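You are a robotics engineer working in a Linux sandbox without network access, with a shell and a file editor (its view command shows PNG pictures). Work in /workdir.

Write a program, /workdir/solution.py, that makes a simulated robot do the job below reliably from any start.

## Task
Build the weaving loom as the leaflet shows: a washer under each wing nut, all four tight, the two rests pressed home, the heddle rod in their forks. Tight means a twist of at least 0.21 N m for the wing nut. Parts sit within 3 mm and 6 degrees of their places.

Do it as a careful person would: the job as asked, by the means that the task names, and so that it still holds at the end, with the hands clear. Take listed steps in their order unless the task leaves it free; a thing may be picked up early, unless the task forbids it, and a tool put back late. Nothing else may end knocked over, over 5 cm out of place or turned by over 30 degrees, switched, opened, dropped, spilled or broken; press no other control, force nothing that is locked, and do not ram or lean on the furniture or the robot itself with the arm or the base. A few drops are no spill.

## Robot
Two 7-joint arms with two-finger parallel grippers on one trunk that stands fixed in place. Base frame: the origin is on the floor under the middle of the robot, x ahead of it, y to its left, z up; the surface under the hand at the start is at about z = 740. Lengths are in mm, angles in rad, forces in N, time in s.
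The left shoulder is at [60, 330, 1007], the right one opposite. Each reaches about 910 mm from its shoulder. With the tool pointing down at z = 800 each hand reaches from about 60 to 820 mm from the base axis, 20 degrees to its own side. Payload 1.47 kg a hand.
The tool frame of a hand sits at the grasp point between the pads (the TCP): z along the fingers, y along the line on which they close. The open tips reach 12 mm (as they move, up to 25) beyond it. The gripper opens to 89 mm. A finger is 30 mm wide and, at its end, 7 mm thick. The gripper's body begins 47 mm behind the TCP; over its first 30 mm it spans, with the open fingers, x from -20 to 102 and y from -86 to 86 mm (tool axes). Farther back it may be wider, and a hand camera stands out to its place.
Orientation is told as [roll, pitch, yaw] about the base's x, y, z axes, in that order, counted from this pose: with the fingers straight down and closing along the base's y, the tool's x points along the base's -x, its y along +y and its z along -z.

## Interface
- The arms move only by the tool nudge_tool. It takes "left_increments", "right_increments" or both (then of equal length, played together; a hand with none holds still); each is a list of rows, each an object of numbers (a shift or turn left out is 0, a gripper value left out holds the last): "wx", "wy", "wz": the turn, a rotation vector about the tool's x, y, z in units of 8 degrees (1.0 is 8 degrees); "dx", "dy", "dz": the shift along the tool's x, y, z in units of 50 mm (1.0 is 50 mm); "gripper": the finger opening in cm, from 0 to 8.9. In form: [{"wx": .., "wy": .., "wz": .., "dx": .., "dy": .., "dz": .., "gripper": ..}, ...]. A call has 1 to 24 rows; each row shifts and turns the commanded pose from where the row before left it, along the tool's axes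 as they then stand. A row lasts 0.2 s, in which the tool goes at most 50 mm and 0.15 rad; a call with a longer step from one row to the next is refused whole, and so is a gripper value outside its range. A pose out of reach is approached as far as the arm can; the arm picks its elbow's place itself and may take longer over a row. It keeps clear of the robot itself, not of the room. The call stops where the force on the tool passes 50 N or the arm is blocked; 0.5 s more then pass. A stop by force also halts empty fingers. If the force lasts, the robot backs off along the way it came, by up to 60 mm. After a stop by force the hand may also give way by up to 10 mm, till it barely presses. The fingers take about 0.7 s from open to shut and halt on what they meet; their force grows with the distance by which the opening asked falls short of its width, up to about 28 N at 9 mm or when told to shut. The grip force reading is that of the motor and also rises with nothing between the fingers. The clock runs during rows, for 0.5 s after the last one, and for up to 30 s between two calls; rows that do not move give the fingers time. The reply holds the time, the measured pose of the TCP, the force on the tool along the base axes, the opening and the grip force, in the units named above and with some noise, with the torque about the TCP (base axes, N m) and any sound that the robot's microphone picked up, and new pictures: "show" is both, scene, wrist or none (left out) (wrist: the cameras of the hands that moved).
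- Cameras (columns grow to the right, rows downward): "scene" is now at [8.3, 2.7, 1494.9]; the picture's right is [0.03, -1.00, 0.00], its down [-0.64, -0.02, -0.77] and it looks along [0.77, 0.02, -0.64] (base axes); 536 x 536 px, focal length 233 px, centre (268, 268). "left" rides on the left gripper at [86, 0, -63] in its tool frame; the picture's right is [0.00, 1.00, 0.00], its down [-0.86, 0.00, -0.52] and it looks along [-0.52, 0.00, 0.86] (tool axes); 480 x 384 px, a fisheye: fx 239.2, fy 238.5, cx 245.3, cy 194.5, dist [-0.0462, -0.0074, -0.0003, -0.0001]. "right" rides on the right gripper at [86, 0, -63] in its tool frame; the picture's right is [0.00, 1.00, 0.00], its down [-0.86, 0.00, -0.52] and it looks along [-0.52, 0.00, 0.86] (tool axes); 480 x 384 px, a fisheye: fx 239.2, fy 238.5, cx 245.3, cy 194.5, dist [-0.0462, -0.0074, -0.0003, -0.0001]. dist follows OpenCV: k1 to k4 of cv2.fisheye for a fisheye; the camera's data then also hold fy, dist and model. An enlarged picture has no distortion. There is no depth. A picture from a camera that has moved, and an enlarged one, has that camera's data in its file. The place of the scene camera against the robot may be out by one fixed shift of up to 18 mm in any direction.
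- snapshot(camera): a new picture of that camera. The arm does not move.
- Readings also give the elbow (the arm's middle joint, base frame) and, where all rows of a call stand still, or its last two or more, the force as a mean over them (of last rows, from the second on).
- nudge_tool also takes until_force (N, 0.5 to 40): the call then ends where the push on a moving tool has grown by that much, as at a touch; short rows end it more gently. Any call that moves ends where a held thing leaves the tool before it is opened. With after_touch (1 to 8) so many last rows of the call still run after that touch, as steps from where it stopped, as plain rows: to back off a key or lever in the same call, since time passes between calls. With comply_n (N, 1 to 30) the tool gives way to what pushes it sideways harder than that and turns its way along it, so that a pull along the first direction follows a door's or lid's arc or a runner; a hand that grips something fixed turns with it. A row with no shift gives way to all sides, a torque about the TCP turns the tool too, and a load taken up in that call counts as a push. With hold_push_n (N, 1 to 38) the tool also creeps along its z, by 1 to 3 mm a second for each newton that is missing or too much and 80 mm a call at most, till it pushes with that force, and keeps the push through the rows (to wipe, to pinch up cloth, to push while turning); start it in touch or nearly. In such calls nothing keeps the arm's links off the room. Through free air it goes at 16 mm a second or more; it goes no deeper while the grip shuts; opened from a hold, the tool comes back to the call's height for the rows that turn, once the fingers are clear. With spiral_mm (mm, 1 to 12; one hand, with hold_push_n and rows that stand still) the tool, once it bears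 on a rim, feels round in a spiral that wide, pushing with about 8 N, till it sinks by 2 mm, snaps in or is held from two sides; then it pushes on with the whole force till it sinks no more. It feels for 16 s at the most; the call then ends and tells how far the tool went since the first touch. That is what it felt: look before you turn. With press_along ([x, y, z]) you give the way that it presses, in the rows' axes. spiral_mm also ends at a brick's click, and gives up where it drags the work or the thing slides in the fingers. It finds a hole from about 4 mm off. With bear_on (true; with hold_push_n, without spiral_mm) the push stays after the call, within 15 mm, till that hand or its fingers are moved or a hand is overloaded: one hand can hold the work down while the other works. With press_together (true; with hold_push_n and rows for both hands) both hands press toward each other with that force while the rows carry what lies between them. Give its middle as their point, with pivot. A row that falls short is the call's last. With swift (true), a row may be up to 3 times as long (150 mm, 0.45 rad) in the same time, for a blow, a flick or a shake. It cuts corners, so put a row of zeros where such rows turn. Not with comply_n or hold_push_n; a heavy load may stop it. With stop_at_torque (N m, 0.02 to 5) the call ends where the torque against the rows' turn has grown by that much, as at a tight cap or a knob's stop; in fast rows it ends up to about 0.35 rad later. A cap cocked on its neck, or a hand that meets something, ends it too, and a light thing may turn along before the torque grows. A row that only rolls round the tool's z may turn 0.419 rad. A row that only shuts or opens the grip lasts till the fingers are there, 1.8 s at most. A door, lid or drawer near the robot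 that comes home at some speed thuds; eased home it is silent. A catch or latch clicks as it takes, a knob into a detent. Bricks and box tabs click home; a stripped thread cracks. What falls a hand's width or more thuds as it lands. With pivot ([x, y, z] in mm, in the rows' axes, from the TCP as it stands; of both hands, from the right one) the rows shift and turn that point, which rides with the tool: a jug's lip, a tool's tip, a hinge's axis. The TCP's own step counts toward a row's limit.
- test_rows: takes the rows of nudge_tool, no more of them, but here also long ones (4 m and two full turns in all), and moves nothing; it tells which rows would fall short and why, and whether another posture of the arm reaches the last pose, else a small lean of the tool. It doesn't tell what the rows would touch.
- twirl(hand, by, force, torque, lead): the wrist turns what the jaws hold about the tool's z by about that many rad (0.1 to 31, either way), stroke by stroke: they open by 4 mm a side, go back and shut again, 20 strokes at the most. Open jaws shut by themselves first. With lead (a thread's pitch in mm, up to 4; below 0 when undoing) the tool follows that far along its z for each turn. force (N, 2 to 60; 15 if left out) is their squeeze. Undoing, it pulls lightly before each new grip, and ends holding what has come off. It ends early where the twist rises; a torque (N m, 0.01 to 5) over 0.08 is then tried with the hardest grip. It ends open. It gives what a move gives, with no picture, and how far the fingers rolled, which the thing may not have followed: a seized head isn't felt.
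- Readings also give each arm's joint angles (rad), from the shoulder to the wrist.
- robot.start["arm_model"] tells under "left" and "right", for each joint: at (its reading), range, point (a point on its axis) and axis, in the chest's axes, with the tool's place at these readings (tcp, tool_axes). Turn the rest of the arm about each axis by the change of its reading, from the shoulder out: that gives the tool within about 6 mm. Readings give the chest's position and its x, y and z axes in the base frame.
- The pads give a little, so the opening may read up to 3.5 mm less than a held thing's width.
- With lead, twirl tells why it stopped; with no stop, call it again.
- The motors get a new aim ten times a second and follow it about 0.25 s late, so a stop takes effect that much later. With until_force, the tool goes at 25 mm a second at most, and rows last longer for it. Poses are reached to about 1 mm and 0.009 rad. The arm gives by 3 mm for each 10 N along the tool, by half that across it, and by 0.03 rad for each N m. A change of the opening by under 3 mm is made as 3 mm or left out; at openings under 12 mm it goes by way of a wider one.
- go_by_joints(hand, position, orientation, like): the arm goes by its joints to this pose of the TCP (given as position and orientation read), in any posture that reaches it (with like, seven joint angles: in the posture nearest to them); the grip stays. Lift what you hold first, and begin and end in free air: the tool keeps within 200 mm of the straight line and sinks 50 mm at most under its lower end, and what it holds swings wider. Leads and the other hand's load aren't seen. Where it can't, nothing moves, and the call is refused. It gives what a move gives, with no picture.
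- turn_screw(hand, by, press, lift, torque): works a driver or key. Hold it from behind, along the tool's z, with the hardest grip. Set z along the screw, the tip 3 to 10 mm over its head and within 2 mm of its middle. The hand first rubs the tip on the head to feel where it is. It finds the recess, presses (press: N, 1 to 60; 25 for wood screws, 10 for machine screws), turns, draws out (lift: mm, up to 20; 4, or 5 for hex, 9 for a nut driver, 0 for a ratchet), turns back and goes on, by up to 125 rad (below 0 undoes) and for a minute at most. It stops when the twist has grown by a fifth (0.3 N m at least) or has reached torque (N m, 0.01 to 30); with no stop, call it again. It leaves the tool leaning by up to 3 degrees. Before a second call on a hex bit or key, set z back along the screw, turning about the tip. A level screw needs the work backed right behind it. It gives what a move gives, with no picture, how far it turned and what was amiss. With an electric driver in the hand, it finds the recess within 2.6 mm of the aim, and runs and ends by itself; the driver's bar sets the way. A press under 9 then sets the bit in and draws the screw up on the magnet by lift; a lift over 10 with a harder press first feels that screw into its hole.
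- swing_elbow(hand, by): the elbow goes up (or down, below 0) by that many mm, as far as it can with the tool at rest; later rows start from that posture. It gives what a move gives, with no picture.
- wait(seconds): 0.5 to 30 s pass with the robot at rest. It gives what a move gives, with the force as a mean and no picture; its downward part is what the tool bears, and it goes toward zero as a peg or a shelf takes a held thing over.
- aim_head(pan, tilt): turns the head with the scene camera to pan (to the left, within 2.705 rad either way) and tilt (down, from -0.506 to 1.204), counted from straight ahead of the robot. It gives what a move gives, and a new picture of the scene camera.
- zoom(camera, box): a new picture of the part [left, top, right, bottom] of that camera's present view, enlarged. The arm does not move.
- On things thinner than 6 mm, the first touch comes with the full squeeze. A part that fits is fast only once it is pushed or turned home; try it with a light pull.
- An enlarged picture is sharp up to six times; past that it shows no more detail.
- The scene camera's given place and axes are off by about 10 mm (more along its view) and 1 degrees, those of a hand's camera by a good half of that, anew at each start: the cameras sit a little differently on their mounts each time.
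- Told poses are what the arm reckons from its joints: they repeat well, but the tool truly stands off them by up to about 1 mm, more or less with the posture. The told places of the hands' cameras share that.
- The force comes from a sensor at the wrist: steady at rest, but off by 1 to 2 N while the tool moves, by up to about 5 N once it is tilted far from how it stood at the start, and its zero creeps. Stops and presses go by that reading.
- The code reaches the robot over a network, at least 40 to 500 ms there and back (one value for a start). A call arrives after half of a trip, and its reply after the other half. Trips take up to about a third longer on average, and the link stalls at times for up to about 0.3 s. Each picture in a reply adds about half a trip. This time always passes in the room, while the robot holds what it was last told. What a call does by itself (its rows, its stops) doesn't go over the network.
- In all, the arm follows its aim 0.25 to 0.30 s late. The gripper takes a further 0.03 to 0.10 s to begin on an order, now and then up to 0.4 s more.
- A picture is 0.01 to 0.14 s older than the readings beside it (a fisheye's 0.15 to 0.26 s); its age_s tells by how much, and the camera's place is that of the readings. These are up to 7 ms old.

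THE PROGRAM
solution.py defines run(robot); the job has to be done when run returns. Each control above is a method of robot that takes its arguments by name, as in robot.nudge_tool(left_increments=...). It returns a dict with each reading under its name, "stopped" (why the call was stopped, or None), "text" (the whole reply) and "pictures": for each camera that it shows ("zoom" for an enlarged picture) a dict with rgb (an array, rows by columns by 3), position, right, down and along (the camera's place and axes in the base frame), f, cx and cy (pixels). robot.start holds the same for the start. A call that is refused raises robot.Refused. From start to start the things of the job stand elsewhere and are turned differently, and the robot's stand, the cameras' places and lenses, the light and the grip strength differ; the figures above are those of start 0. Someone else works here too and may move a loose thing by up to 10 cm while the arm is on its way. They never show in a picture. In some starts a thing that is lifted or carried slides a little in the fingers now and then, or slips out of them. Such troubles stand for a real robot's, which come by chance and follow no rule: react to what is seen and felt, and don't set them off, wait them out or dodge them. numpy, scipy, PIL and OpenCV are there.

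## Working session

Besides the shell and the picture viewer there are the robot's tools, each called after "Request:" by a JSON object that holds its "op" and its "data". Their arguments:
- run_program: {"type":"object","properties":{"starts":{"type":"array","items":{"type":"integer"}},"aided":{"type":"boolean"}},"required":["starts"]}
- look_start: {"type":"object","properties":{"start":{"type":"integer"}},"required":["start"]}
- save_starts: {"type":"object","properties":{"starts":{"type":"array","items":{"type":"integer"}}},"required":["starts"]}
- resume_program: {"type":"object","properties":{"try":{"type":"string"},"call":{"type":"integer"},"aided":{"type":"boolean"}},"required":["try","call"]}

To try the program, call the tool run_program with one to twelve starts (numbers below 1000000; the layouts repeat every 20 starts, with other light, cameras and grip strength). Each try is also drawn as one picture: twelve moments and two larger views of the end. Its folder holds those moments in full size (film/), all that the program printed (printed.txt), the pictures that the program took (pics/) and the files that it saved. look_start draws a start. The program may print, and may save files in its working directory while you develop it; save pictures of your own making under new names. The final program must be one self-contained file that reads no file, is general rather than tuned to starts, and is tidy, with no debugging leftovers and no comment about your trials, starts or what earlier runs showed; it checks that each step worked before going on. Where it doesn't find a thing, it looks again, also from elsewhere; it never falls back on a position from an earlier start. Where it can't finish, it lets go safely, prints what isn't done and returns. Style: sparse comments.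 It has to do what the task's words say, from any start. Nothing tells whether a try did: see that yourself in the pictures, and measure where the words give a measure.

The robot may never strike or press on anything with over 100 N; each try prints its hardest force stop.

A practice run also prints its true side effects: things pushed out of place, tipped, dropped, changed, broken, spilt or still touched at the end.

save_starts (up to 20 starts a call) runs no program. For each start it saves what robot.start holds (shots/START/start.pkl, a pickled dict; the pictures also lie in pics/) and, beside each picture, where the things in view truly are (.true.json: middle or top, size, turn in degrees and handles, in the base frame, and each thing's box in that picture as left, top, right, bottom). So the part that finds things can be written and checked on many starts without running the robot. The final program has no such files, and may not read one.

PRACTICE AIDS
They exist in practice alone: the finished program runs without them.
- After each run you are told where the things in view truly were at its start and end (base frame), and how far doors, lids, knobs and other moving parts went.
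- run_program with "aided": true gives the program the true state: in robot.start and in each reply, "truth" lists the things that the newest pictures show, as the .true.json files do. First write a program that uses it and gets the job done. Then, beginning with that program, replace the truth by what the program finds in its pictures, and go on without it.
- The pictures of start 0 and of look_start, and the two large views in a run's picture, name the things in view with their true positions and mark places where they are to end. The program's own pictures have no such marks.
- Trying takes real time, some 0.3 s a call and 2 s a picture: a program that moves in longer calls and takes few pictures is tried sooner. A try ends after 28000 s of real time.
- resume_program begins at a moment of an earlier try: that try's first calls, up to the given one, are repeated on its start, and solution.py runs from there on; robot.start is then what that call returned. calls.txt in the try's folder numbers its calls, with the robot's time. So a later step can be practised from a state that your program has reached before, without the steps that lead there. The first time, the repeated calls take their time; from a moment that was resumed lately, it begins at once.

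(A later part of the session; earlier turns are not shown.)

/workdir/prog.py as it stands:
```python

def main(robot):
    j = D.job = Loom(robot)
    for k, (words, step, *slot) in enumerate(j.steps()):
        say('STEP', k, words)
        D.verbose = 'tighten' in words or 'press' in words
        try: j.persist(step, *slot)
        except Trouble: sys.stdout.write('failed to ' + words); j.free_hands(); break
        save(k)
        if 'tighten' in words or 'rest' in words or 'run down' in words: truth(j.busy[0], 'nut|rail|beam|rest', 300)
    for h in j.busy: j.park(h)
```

View /workdir/runs/021_start131/film.png

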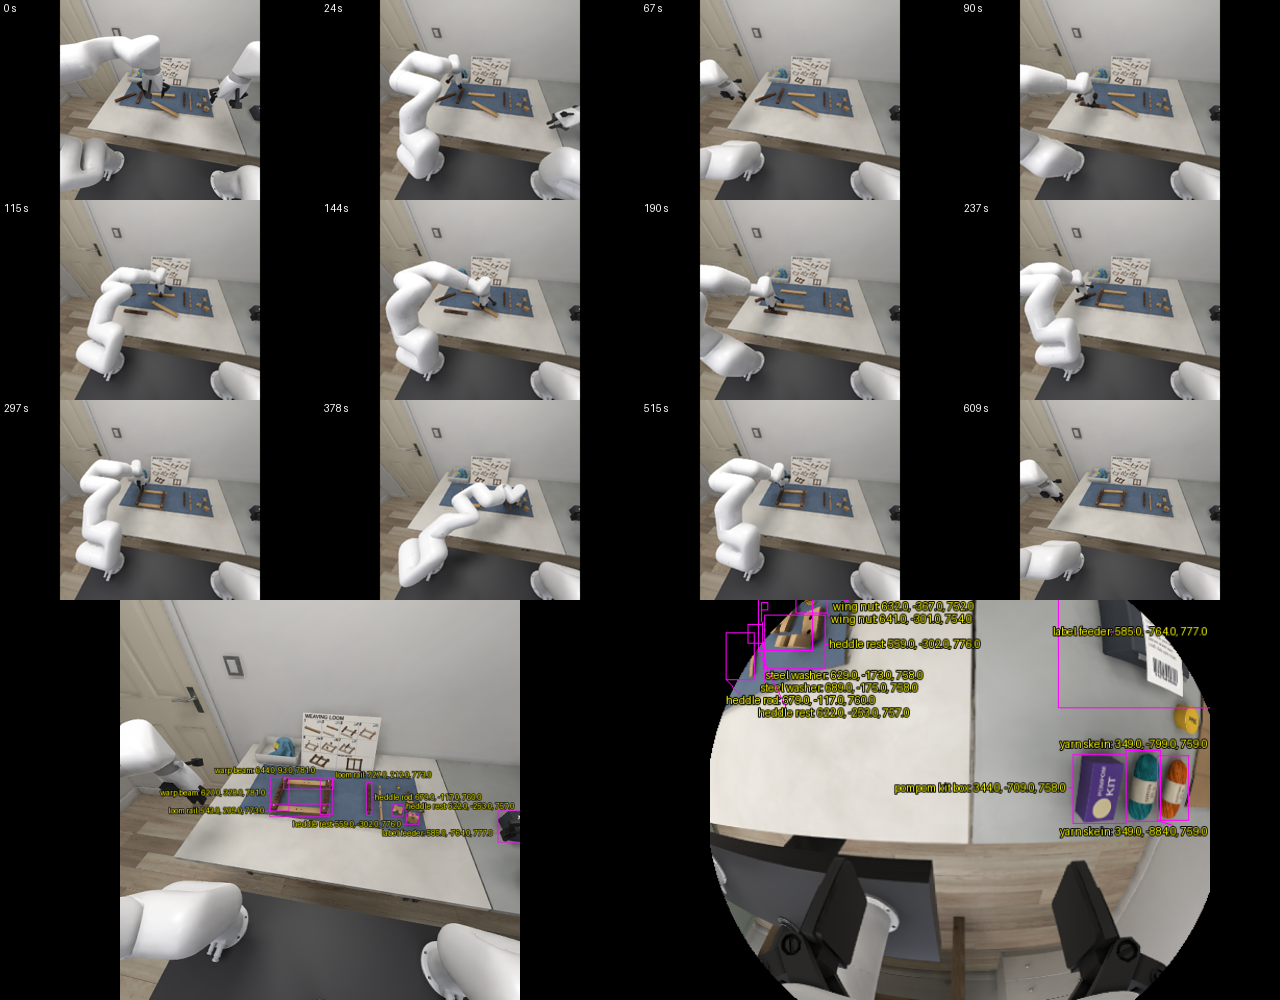

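```bash
cd /workdir; wc -l geom.py parts.py see.py bench.py hand.py plan.py work.py job.py dev.py prog.py; cat mk.sh; cat geom.py parts.py
```

```text
   326 geom.py
   115 parts.py
   139 see.py
   184 bench.py
   316 hand.py
   258 plan.py
   266 work.py
   447 job.py
   131 dev.py
    11 prog.py
  2193 total
#!/bin/bash
./build.sh geom.py parts.py see.py bench.py hand.py plan.py work.py job.py dev.py ${1:-prog.py} && python3 -m py_compile solution.py && (python3 -m pyflakes solution.py 2>/dev/null | grep -v 'redefinition\|imported but' | head)
from copy import copy
import numpy as np
import cv2
from scipy.spatial import ConvexHull
from scipy.spatial.transform import Rotation as Rot

X, Y, UP = np.eye(3)


class Trouble(Exception):
    pass


class Lost(Trouble):
    pass


class Refusal(Trouble):
    pass


def unit(v):
    v = np.asarray(v, float)
    return v / (np.linalg.norm(v, axis=-1, keepdims=True) + 1e-12)


def turn(vec):
    return Rot.from_rotvec(vec).as_matrix()


def rz(a):
    return turn([0, 0, a])


def yaw_of(T):
    return np.arctan2(T[1, 0], T[0, 0])


def heading(along):
    """Level axes with x that way."""
    return rz(np.arctan2(along[1], along[0]))


def angle_of(R):
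    return np.arccos(np.clip((np.trace(R) - 1) / 2, -1, 1))


def frame(R=None, p=(0, 0, 0)):
    T = np.eye(4)
    if R is not None:
        T[:3, :3] = R
    T[:3, 3] = p
    return T


def shifted(T, by):
    return frame(T[:3, :3], T[:3, 3] + by)


def inv(T):
    return frame(T[:3, :3].T, -T[:3, :3].T @ T[:3, 3])


def apply(T, P):
    return np.asarray(P, float) @ T[:3, :3].T + T[:3, 3]


def wrap(a, period=2 * np.pi):
    return (a + period / 2) % period - period / 2


def box(x, y, z):
    return np.array([[a, b, c] for a in x for b in y for c in z], float)


def ring(r, z, x=0.0, y=0.0, n=32):
    a = np.arange(n) * 2 * np.pi / n
    return np.stack([x + r * np.cos(a), y + r * np.sin(a), np.full(n, float(z))], 1)


def lathe(profile, x=0.0, y=0.0, n=32):
    return np.vstack([ring(r, z, x, y, n) for r, z in profile])


def prism(outline_xz, half_y):
    return np.array([[x, s * half_y, z] for x, z in outline_xz for s in (-1, 1)], float)


class Shape:
    """A union of convex parts, with the rims of its holes as extra edges."""

    def __init__(self, parts, rims=(), tint=None, only=None):
        self.tint, self.only = tint, only
        self.parts = [np.asarray(p, float) for p in parts]
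        self.planes, edges, n1, n2, owner = [], [], [], [], []
        first = 0
        for k, p in enumerate(self.parts):
            hull = ConvexHull(p)
            eq = hull.equations
            self.planes.append(eq[np.unique(eq.round(5), axis=0, return_index=True)[1]])
            for f, (tri, near) in enumerate(zip(hull.simplices, hull.neighbors)):
                for c, g in enumerate(near):
                    if g > f and eq[f, :3] @ eq[g, :3] < 0.9999:
                        edges.append(first + np.delete(tri, c))
                        n1.append(eq[f, :3]), n2.append(eq[g, :3]), owner.append(k)
            first += len(p)
        for pts, normal in rims:
            for i in range(len(pts)):
                edges.append([first + i, first + (i + 1) % len(pts)])
                n1.append(normal), n2.append(normal), owner.append(-1)
            first += len(pts)
        self.V = np.vstack(self.parts + [pts for pts, _ in rims])
        self.E, self.owner = np.array(edges), np.array(owner)
        self.n1, self.n2 = np.array(n1, float), np.array(n2, float)
        self.sharp = ((self.n1 * self.n2).sum(1) < 0.8) | (self.owner < 0)
        self.centres = np.array([p.mean(0) for p in self.parts] + [np.zeros(3)])

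    def blocks(self, eye, P, reach=1.0, grow=-0.03):
        """Which of the lines from eye to P, cut off at that share of their length, pass through it."""
        hit = np.zeros(len(P), bool)
        for eq in self.planes:
            start = eq[:, :3] @ eye + eq[:, 3] - grow
            rate = (P - eye) @ eq[:, :3].T
            t = -start / np.where(np.abs(rate) < 1e-9, 1e-9, rate)
            enter = np.where(rate < 0, t, 0).max(1)
            leave = np.where(rate >= 0, t, reach).min(1)
            hit |= enter < np.minimum(leave, reach)
        return hit

    def surface(self, spacing):
        """Points on its sharp edges and over its faces."""
        rng, points = np.random.default_rng(0), [self.V]
        for a, b in self.V[self.E[self.sharp]]:
            points.append(np.linspace(a, b, int(np.linalg.norm(b - a) / spacing * 2) + 2))
        for part in self.parts:
            corners = part[ConvexHull(part).simplices]
            area = np.linalg.norm(np.cross(corners[:, 1] - corners[:, 0], corners[:, 2] - corners[:, 0]), axis=1) / 2
            faces = rng.choice(len(area), int(area.sum() / spacing ** 2), p=area / area.sum())
            points.append(np.einsum('ni,nij->nj', rng.dirichlet([1, 1, 1], len(faces)), corners[faces]))
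        return np.vstack(points)

    def gap(self, P):
        """A lower bound on the distance of each point from it; below 0 inside."""
        return np.min([(P @ eq[:, :3].T + eq[:, 3]).max(1) for eq in self.planes], 0)


class View:
    """A picture with its camera; fix is the camera's true pose in its told frame."""

    def __init__(self, pic, fix=np.eye(4), cast=(0, 0)):
        self.rgb, self.cast = np.asarray(pic['rgb']), cast
        axes = np.stack([pic['right'], pic['down'], pic['along']], 1)
        self.told = frame(Rot.from_matrix(axes).as_matrix(), pic['position'])
        self.T = self.told @ fix
        self.f = np.array([pic['f'], pic.get('fy', pic['f'])])
        self.c = np.array([pic['cx'], pic['cy']]) - 0.5
        self.k = np.asarray(pic['dist']) if pic.get('model') == 'fisheye' else None
        self.size = np.array(self.rgb.shape[1::-1])
        self.smooth = cv2.GaussianBlur(self.rgb.astype(np.float32), (0, 0), 0.8)
        self.hidden_by, self.margin = [], 1.5

    def behind(self, things):
        """The same view, told that these things may hide others."""
        view = copy(self)
        view.hidden_by = self.hidden_by + [(t.kind.shape, t.T) for t in things]
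        return view

    def hues(self, uv):
        """Red over green and green over blue at these pixels, as logarithms, less those of the board."""
        return -np.diff(np.log(sample(self.smooth, uv) + 6), axis=-1) - self.cast

    def bend(self, t):
        return t * (1 + sum(k * t ** (2 * i + 2) for i, k in enumerate(self.k)))

    def pixels(self, Q):
        if self.k is None:
            return self.c + self.f * Q[..., :2] / np.maximum(Q[..., 2:], 1e-3)
        r = np.linalg.norm(Q[..., :2], axis=-1, keepdims=True) + 1e-9
        return self.c + self.f * Q[..., :2] / r * self.bend(np.minimum(np.arctan2(r, Q[..., 2:]), 1.5))

    def project(self, P):
        return self.pixels(apply(inv(self.T), P))

    def rays(self, uv):
        q = (np.asarray(uv, float) - self.c) / self.f
        if self.k is not None:
            r = np.linalg.norm(q, axis=-1, keepdims=True) + 1e-9
            t = np.linspace(0, 1.5, 300)
            q = q / r * np.tan(np.interp(r, self.bend(t), t))
        return unit(np.concatenate([q, np.ones_like(q[..., :1])], -1)) @ self.T[:3, :3].T

    def on_plane(self, uv, z):
        d = self.rays(uv)
        return self.T[:3, 3] + d * (z - self.T[2, 3]) / np.minimum(d[..., 2:], -1e-3)

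    def inside(self, uv, margin=2):
        return ((uv > margin) & (uv < self.size - 1 - margin)).all(-1)

    def sees(self, P):
        ok = self.inside(self.project(P))
        for shape, T in self.hidden_by:
            back = inv(T)
            ok &= ~shape.blocks(apply(back, self.T[:3, 3]), apply(back, P), grow=self.margin)
        return ok

    def scale(self, P):
        """Pixels per mm at P."""
        q = apply(inv(self.T), P)
        return self.f[0] / (q[2] if self.k is None else np.linalg.norm(q))


def sample(image, uv):
    flat = uv.reshape(-1, 2).astype(np.float32)
    rows = np.zeros((-(-len(flat) // 1024) * 1024, 2), np.float32)
    rows[:len(flat)] = flat
    out = cv2.remap(image, rows.reshape(-1, 1024, 2), None, cv2.INTER_LINEAR, borderMode=cv2.BORDER_REPLICATE)
    return out.reshape(len(rows), -1)[:len(flat)].reshape(uv.shape[:-1] + image.shape[2:])


def edge_points(view, shape, T, step=5.0, creases=True):
    """Points on the edges of the shape that the view shows: edge, share along it, picture normal, on the outline."""
    eye = apply(inv(T), view.T[:3, 3])
    A, B = shape.V[shape.E[:, 0]], shape.V[shape.E[:, 1]]
    to_eye = unit(eye - A)
    f1, f2 = (shape.n1 * to_eye).sum(1), (shape.n2 * to_eye).sum(1)
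    border = (f1 > 0) != (f2 > 0)
    crease = shape.sharp & (np.minimum(f1, f2) > 0.2) & ((shape.owner < 0) | creases)
    e = np.flatnonzero(border | crease)
    length = np.linalg.norm(view.project(apply(T, A[e])) - view.project(apply(T, B[e])), axis=1)
    count = np.minimum(length, 1500) / step
    marks = np.cumsum(count)
    at = np.arange(0.5, marks[-1]) if len(e) else np.zeros(0)
    k = np.searchsorted(marks, at)
    e, t = e[k], 1 - (marks[k] - at) / count[k]
    P = A[e] + t[:, None] * (B[e] - A[e])
    raised = P + (shape.owner[e] < 0)[:, None] * shape.n1[e]
    keep = view.sees(apply(T, P)) & ~shape.blocks(eye, raised)
    e, t, P = e[keep], t[keep], P[keep]
    uv = view.project(apply(T, P))
    along = unit(view.project(apply(T, P + 0.1 * unit(B[e] - A[e]))) - uv)
    normal = np.stack([along[:, 1], -along[:, 0]], 1)
    outward = view.project(apply(T, P + 0.1 * unit(P - shape.centres[shape.owner[e]]))) - uv
    normal *= np.where((normal * outward).sum(1) < 0, -1, 1)[:, None]
    outline = border[e] & ~shape.blocks(eye, P, reach=3.0)
    keep = np.ones(len(P), bool) if shape.only is None else shape.only(P, outline)
    return e[keep], t[keep], P[keep], uv[keep], normal[keep], outline[keep]


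def find_edges(view, uv, normal, outline, reach, tint=None):
    """The offset along each normal to the picture's edge, and that edge's weight."""
    s = np.arange(-reach - 1.5, reach + 1.51, 0.5)
    along = np.stack([-normal[:, 1], normal[:, 0]], 1)
    at = uv[:, None, None] + s[None, :, None, None] * normal[:, None, None] \
        + np.array([-1.5, 0, 1.5])[None, None, :, None] * along[:, None, None]
    colour = sample(view.smooth, at).mean(2)
    slope = np.linalg.norm(colour[:, 2:] - colour[:, :-2], axis=2)
    score = slope / (colour[:, 1:-1].mean(2) + 40)
    if tint is not None:
        level = tint(colour)
        fall = np.pad(level[:, :-4] - level[:, 4:], ((0, 0), (1, 1)), 'edge')
        score = np.where(outline[:, None], score * np.clip(fall / 0.15, 0.02, 1), score)
    s = s[1:-1]
    peak = (slope[:, 1:-1] >= slope[:, :-2]) & (slope[:, 1:-1] > slope[:, 2:])
    best = (np.sqrt(score[:, 1:-1]) * peak * np.exp(-0.5 * (s[1:-1] / reach) ** 2)).argmax(1) + 1
    i = np.arange(len(uv))
    a, b, c = slope[i, best - 1], slope[i, best], slope[i, best + 1]
    shift = np.clip(0.25 * (a - c) / np.minimum(a - 2 * b + c, -1e-6), -0.5, 0.5)
    weight = np.clip((score[i, best] - 0.02) / 0.1, 0, 1) * peak[i, best - 1]
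    return s[best] + shift, weight


def warm(c):
    return np.log((c[..., 0] + 8) / (c[..., 2] + 8))


def dark(c):
    return -np.log(c.mean(-1) + 8)


def nudged(T, x):
    """T shifted by x[:3] (mm) and turned about its own origin by x[3:6] (0.01 rad), both in the outer axes."""
    return frame(turn(np.asarray(x[3:6]) / 100) @ T[:3, :3], T[:3, 3] + x[:3])


def fit(place, spread, reach, step=4.0, rounds=6, plain=False):
    """Fits x, which starts at 0 with that spread, so that the shapes of place(x) meet the pictures' edges.

    place(x) lists (view, shape, pose); a plain fit takes edges of any colour at last.
    Returns x and the share of the edges that were met.
    """
    spread = np.maximum(np.asarray(spread, float), 1e-4)
    x = np.zeros(len(spread))
    met = 0.0
    for done in np.minimum(np.arange(rounds) / max(rounds - 2, 1), 1):
        found, total = [], 0.0
        for k, (view, shape, T) in enumerate(place(x)):
            P, uv, normal, outline = edge_points(view, shape, T, step)[2:]
            if len(P) < 4:
                continue
            wide = np.clip(reach * view.scale(apply(T, P.mean(0))), 2, 70) ** (1 - done) * 2 ** done
            offset, weight = find_edges(view, uv, normal, outline, wide, None if plain and done > 0.6 else shape.tint)
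            share = np.where(outline, 1.0, 0.5)
            found.append((k, P, uv + offset[:, None] * normal, normal, weight * share, np.full(len(P), wide / 4)))
            total += share.sum()
        if not found:
            return x, 0.0
        weight, width = (np.concatenate([f[i] for f in found]) for i in (4, 5))

        def misses(x):
            items = place(x)
            return np.concatenate([((items[k][0].project(apply(items[k][2], P)) - at) * normal).sum(1)
                                   for k, P, at, normal, _, _ in found])

        r, x0 = misses(x), x.copy()
        J = np.stack([(misses(x + 1e-2 * e) - r) / 1e-2 for e in np.eye(len(x))], 1)
        for _ in range(6):
            now = r + J @ (x - x0)
            w = weight / (1 + (now / width) ** 2) / (3 * width) ** 2
            x = x - np.linalg.solve(J.T @ (w[:, None] * J) + np.diag(spread ** -2), J.T @ (w * now) + x / spread ** 2)
        met = (np.minimum(3 * weight, 1) * np.where(weight > 0, 1, 0) * (np.abs(r + J @ (x - x0)) < 1.3)).sum() / len(weight)
    return x, met


def refine(views, shape, T, spread, reach, **how):
    x, met = fit(lambda x: [(v, shape, nudged(T, x)) for v in views], spread, reach, **how)
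    return nudged(T, x), met
from geom import *

TABLE_Z, BOARD_Z = 740.0, 749.0


def tip_depth(opening):
    """How far the finger tips reach beyond the TCP."""
    return np.sqrt(55 ** 2 - (opening / 2 - 8.94) ** 2) - 29.6


def finger_parts(opening):
    def plate(half, end, radius, y0, y1):
        arc = np.linspace(0, np.pi / 2, 5)
        edge = [(s * (half - radius + radius * np.cos(t)), radius * (np.sin(t) - 1) - end) for s in (-1, 1) for t in arc]
        return np.array([[x, y, z] for x, z in edge + [(-half, -38.4), (half, -38.4)] for y in (y0, y1)])

    one = [plate(15.92, 0, 3.84, 2.05, 6.94), plate(14.47, 1.37, 2.26, 0, 2.05), plate(7.83, 7.93, 5.84, 6.94, 13.96)]
    return [(p + [0, opening / 2, tip_depth(opening)]) * [1, s, 1] for p in one for s in (1, -1)]


def finger_shape(opening):
    return Shape(finger_parts(opening), tint=dark, only=lambda P, outline: outline & (P[:, 2] > tip_depth(opening) - 32))


def hand_boxes(opening):
    """Boxes (x, y and z ranges, tool axes) that hold the hand."""
    half, tip = opening / 2, tip_depth(opening)
    boxes = [((-21, 38), (-48, 48), (-75, -47)), ((-38, 38), (-48, 48), (-150, -75)),
             ((-20, 20), (-46 - 0.45 * opening, 46 + 0.45 * opening), (-80, -42)),
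             ((70, 104), (-17, 17), (-88, -47)), ((20, 86), (-8, 8), (-110, -62))]
    for s in (1, -1):
        for x, y, z in ((16, (half, half + 7), (tip - 39, tip)), (8, (half + 7, half + 14), (tip - 39, tip - 8)),
                        (16, (half, half + 24), (-50, tip - 38))):
            boxes.append(((-x, x), tuple(sorted(s * np.array(y))), z))
    return np.array(boxes, float)


BOARD = Shape([box((-180, 180), (-440, 440), (-9, 0))], tint=lambda c: -warm(c))
STRIP_Y = -245.0
HOLDER_HOLES = np.array([(x + s, -385.0, 14) for x in (-105, 5) for s in (-12, 12)])
FIXTURES = Shape([box((x - 26, x + 26), (-399, -371), (0, 14)) for x in (-105, 5)]
                 + [box((-145, 85), (STRIP_Y - 4.75, STRIP_Y + 4.75), (0, 8))],
                 [(ring(3.6, z, x, y), UP) for x, y, z in HOLDER_HOLES], warm)

STUD_X, HOLE_X, PEG_X = 118.0, 92.0, 12.0
RAIL_H, BEAM_H, STUD_TOP, WASHER_H = 20.0, 16.0, 48.0, 1.6
ALONG_X = frame(turn([0, np.pi / 2, 0]))
WING = np.array([(5.2, 0.9), (12.1, 5.2), (15.9, 12.2), (14.5, 17.4), (9.9, 16.9), (5.0, 7.5)])
PRONG = np.array([(5.5, 22), (20, 22), (20, 38), (10, 38), (5.5, 33)])
NUT_TIP = 12.2

STUD = Shape([lathe([(3, RAIL_H - STUD_TOP), (3, -1), (2, 0)], n=20)], only=lambda P, outline: outline)
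RAIL = Shape([box((-140, 140), (-16, 16), (0, RAIL_H))] + [STUD.V + [x, 0, STUD_TOP] for x in (-STUD_X, STUD_X)],
             [(ring(3.1, RAIL_H - 0.9, x), UP) for x in (-PEG_X, PEG_X)], warm)
BEAM = Shape([box((-110, 110), (-15, 15), (0, BEAM_H)), box((-55, 55), (-5.5, 5.5), (BEAM_H, 24))],
             [(ring(3.5, BEAM_H, x), UP) for x in (-HOLE_X, HOLE_X)], warm,
             lambda P, outline: (P[:, 2] < BEAM_H + 0.1) & ((np.abs(P[:, 0]) > 60) | (np.abs(P[:, 1]) > 10)))
WASHER = Shape([lathe([(9.03, 0), (9.03, WASHER_H)], n=24)], [(ring(3.33, WASHER_H, n=24), UP)])
NUT = Shape([lathe([(7.2, 0), (6.05, 8)], n=28), prism(WING, 1.25), prism(WING * [-1, 1], 1.25)],
            [(ring(4.2, 0, n=24), -UP)], tint=warm)
REST = Shape([box((-20, 20), (-8, 8), (0, 23)), prism(PRONG, 8), prism(PRONG * [-1, 1], 8)]
             + [lathe([(2.2, -12), (2.9, -11), (2.9, 0)], x, n=16) for x in (-PEG_X, PEG_X)], tint=warm)
ROD = Shape([apply(ALONG_X, lathe([(r - 0.8, -h), (r, 0.8 - h), (r, h - 0.8), (r - 0.8, h)], n=24))
             for r, h in ((11, 82), (5, 107))], tint=warm)


def ramp(x, low, high):
    return np.clip((x - low) / (high - low), 0, 1)


def brass(h):
    return ramp(h[..., 1] - h[..., 0], 0.2, 0.42)


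def light_wood(h):
    return ramp(h.sum(-1), 0.45, 0.65) * ramp(h[..., 1] - h[..., 0], 0, 0.06) * (1 - brass(h))


def dark_wood(h):
    return ramp(h[..., 0], 0.21, 0.32) * ramp(h[..., 0] - h[..., 1], -0.07, -0.01)


class Kind:
    def __init__(self, name, shape, colour, count, spacing):
        self.name, self.shape, self.colour, self.count = name, shape, colour, count
        self.points = shape.surface(spacing)
        self.size = np.ptp(shape.V, axis=0)
        self.middle = shape.V.min(0) + self.size / 2
        self.radius = np.linalg.norm(shape.V - self.middle, axis=1).max()


rail = Kind('rail', RAIL, light_wood, 2, 4.5)
beam = Kind('beam', BEAM, dark_wood, 2, 4.5)
rod = Kind('heddle rod', ROD, dark_wood, 1, 4.0)
washer = Kind('washer', WASHER, None, 4, 2.5)
nut = Kind('wing nut', NUT, brass, 4, 2.0)
rest = Kind('rest', REST, light_wood, 2, 3.0)
holders = Kind('holders', FIXTURES, light_wood, 1, 3.0)


class Thing:
    def __init__(self, kind, T, built=False):
        self.kind, self.T, self.built = kind, T, built
        self.studied, self.slot = False, None

    @property
    def middle(self):
        return apply(self.T, self.kind.middle)

    @property
    def points(self):
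        return apply(self.T, self.kind.points)

    def gap(self, P):
        return self.kind.shape.gap(apply(inv(self.T), np.reshape(P, (-1, 3))))
```

```bash
cd /workdir; cat see.py
```

```text
from parts import *
from functools import lru_cache
from numpy.lib.stride_tricks import sliding_window_view

CELLS = 20


def grid(xs, ys, z):
    x, y = np.meshgrid(xs, ys, indexing='ij')
    return np.stack([x, y, np.full(x.shape, z)], -1)


def silhouette(shape, uv, size):
    """The area that the shape covers, from the pixels of its corners."""
    mask, first = np.zeros(size[::-1], np.uint8), 0
    uv = np.int32(np.clip(uv, -4000, 4000) * 16)
    for part in shape.parts:
        cv2.fillConvexPoly(mask, cv2.convexHull(uv[first:first + len(part)]), 1, shift=4)
        first += len(part)
    return mask


def covered(view, items, uv, grow=1):
    """Which of these pixels show one of the (shape, pose) items."""
    mask = np.zeros(view.size[::-1], np.uint8)
    for shape, T in items:
        corners = apply(T, shape.V)
        if apply(inv(view.T), corners)[:, 2].min() > 5:
            mask |= silhouette(shape, view.project(corners), view.size)
    return sample(cv2.dilate(mask, np.ones((2 * grow + 1,) * 2, np.uint8)), uv) > 0


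def evidence(view, kind, P, known):
    """For each point: 1 where the view shows the kind's colour, -1 where it shows another, 0 where it cannot tell."""
    uv = view.project(P)
    level = 2 * kind.colour(view.hues(uv)) - 1
    alike = covered(view, [(t.kind.shape, t.T) for t in known if t.kind.colour is kind.colour], uv, 2)
    behind = covered(view, [(t.kind.shape, t.T) for t in known] + view.hidden_by[:1], uv)
    return np.float32(np.where(behind, np.maximum(level, 0), level) * (view.inside(uv) & ~alike))


def top_view(views, P, level):
    """A map over the points, each taken from the view that has it nearest and most in the middle."""
    out, best = np.full(P.shape[:2], -1, np.float32), np.zeros(P.shape[:2])
    for view in views:
        uv = view.project(P)
        worth = view.inside(uv) * (1.3 - np.abs(2 * uv / view.size - 1).max(-1)) / ((P - view.T[:3, 3]) ** 2).sum(-1) ** 2
        use = worth > best
        use[use] = ~covered(view, view.hidden_by[:1], uv[use]) if use.any() else False
        if use.any():
            out[use], best[use] = level(view, P[use]), worth[use]
    return out


def best_bar(level, P, length, width, yaws, rim=8.0):
    """Score, place and yaw of the rectangle that stands out most on the map."""
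    cell = P[1, 0, 0] - P[0, 0, 0]
    n = int(np.hypot(length, width) / 2 + rim) // int(cell) + 1
    spread = grid(*[np.arange(-n, n + 1) * cell] * 2, 0)
    found = []
    for yaw in yaws:
        outside = (np.abs(spread @ rz(yaw))[..., :2] - [length / 2, width / 2]).max(-1)
        inner, outer = outside < 0, (outside > 3) & (outside < 3 + rim)
        score = cv2.filter2D(level, -1, np.float32(inner / inner.sum() - 0.4 * outer / outer.sum()), borderType=cv2.BORDER_REPLICATE)
        found.append((score.max() / 1.4, P[np.unravel_index(score.argmax(), score.shape)], yaw))
    return max(found, key=lambda f: f[0])


@lru_cache(None)
def templates(kind):
    """The kind's silhouettes in all its turns, as a camera 200 mm away sees them."""
    i = np.arange(220) + 0.5
    tilt, around = np.arccos(1 - 2 * i / len(i)), np.pi * (1 + 5 ** 0.5) * i
    turns = np.concatenate([Rot.from_euler('ZYZ', np.stack([around, tilt, np.full(len(i), roll)], 1)).as_matrix()
                            for roll in np.arange(14) * np.pi / 14])
    masks = []
    for R in turns:
        corners = (kind.shape.V - kind.middle) @ R.T
        uv = corners[:, :2] * 200 / (200 + corners[:, 2:]) * CELLS / kind.radius + CELLS
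        fine = silhouette(kind.shape, 2 * uv + 0.5, (4 * CELLS + 2,) * 2)
        masks.append(fine.reshape(2 * CELLS + 1, 2, -1, 2).sum((1, 3), dtype=np.uint8).ravel())
    return turns, np.array(masks)


def same_turn(A, B, within):
    return min(angle_of(A.T @ B), angle_of(A.T @ B @ rz(np.pi))) < within


def match(view, kind, middle, known, slack=8.0, keep=10):
    """The poses near that point whose silhouettes best cover the kind's colour."""
    along = unit(middle - view.T[:3, 3])
    right = unit(np.cross(view.T[:3, 1], along))
    axes = np.stack([right, np.cross(along, right), along], 1)
    cell = kind.radius / CELLS
    n = int(slack / cell) + 1
    spread = grid(*[np.arange(-CELLS - n, CELLS + n + 1) * cell] * 2, 0).transpose(1, 0, 2)
    patch = evidence(view, kind, middle + spread @ axes.T, known)
    windows = sliding_window_view(patch, (2 * CELLS + 1,) * 2).reshape((2 * n + 1) ** 2, -1).T
    turns, masks = templates(kind)
    scores = np.vstack([np.float32(chunk) @ windows for chunk in np.array_split(masks, 8)])
    poses = []
    for k in np.argsort(-scores.max(1))[:400]:
        R = axes @ turns[k]
        if not any(same_turn(R, T[:3, :3], 0.4) for T in poses):
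            row, column = divmod(scores[k].argmax(), 2 * n + 1)
            poses.append(frame(R, middle + axes @ [column - n, row - n, 0] * cell - R @ kind.middle))
            if len(poses) == keep:
                break
    return poses


def agreement(view, thing, known):
    """How well the thing's silhouette and the patch of its colour overlap, from 0 to 1."""
    kind, eye = thing.kind, view.T[:3, 3]
    across = unit(np.cross(view.T[:3, 1], thing.middle - eye))
    axes = np.stack([across, unit(np.cross(thing.middle - eye, across)), np.zeros(3)])
    P = thing.middle + grid(*[np.linspace(-1.15, 1.15, 70) * kind.radius] * 2, 0) @ axes
    level = evidence(view, kind, P, known)
    inside = covered(view, [(kind.shape, thing.T)], view.project(P), 0)
    near = cv2.dilate(np.uint8(inside), np.ones((13, 13), np.uint8)) > 0
    hit, empty, left = level[inside].clip(0).sum(), -level[inside].clip(None, 0).sum(), level[near & ~inside].clip(0).sum()
    return hit / (hit + empty + 0.5 * left + 0.1 * inside.sum() + 1e-6)


def ring_map(view, P):
    """How much a washer's two rims stand out around each point of the map."""
    cell = P[1, 0, 0] - P[0, 0, 0]
    uv = view.project(P)
    shade = np.log(sample(view.smooth, uv) + 15)
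    r = np.linalg.norm(grid(*[np.arange(-int(13 / cell), int(13 / cell) + 1) * cell] * 2, 0), axis=-1)

    def step(a, b):
        return cv2.filter2D(shade, -1, np.float32(a / a.sum() - b / b.sum()))

    outer, inner = step((r > 7) & (r < 8.6), (r > 9.6) & (r < 11.2)), step((r > 3.9) & (r < 5.5), r < 2.8)
    body = np.float32((r > 4.2) & (r < 8.2))
    mean = cv2.filter2D(shade, -1, body / body.sum())
    mottle = np.sqrt(np.maximum(cv2.filter2D(shade ** 2, -1, body / body.sum()) - mean ** 2, 0).sum(-1))
    return np.minimum(np.linalg.norm(outer, axis=-1), np.linalg.norm(inner, axis=-1)) / (mottle + 0.05) * view.inside(uv, 20)
```

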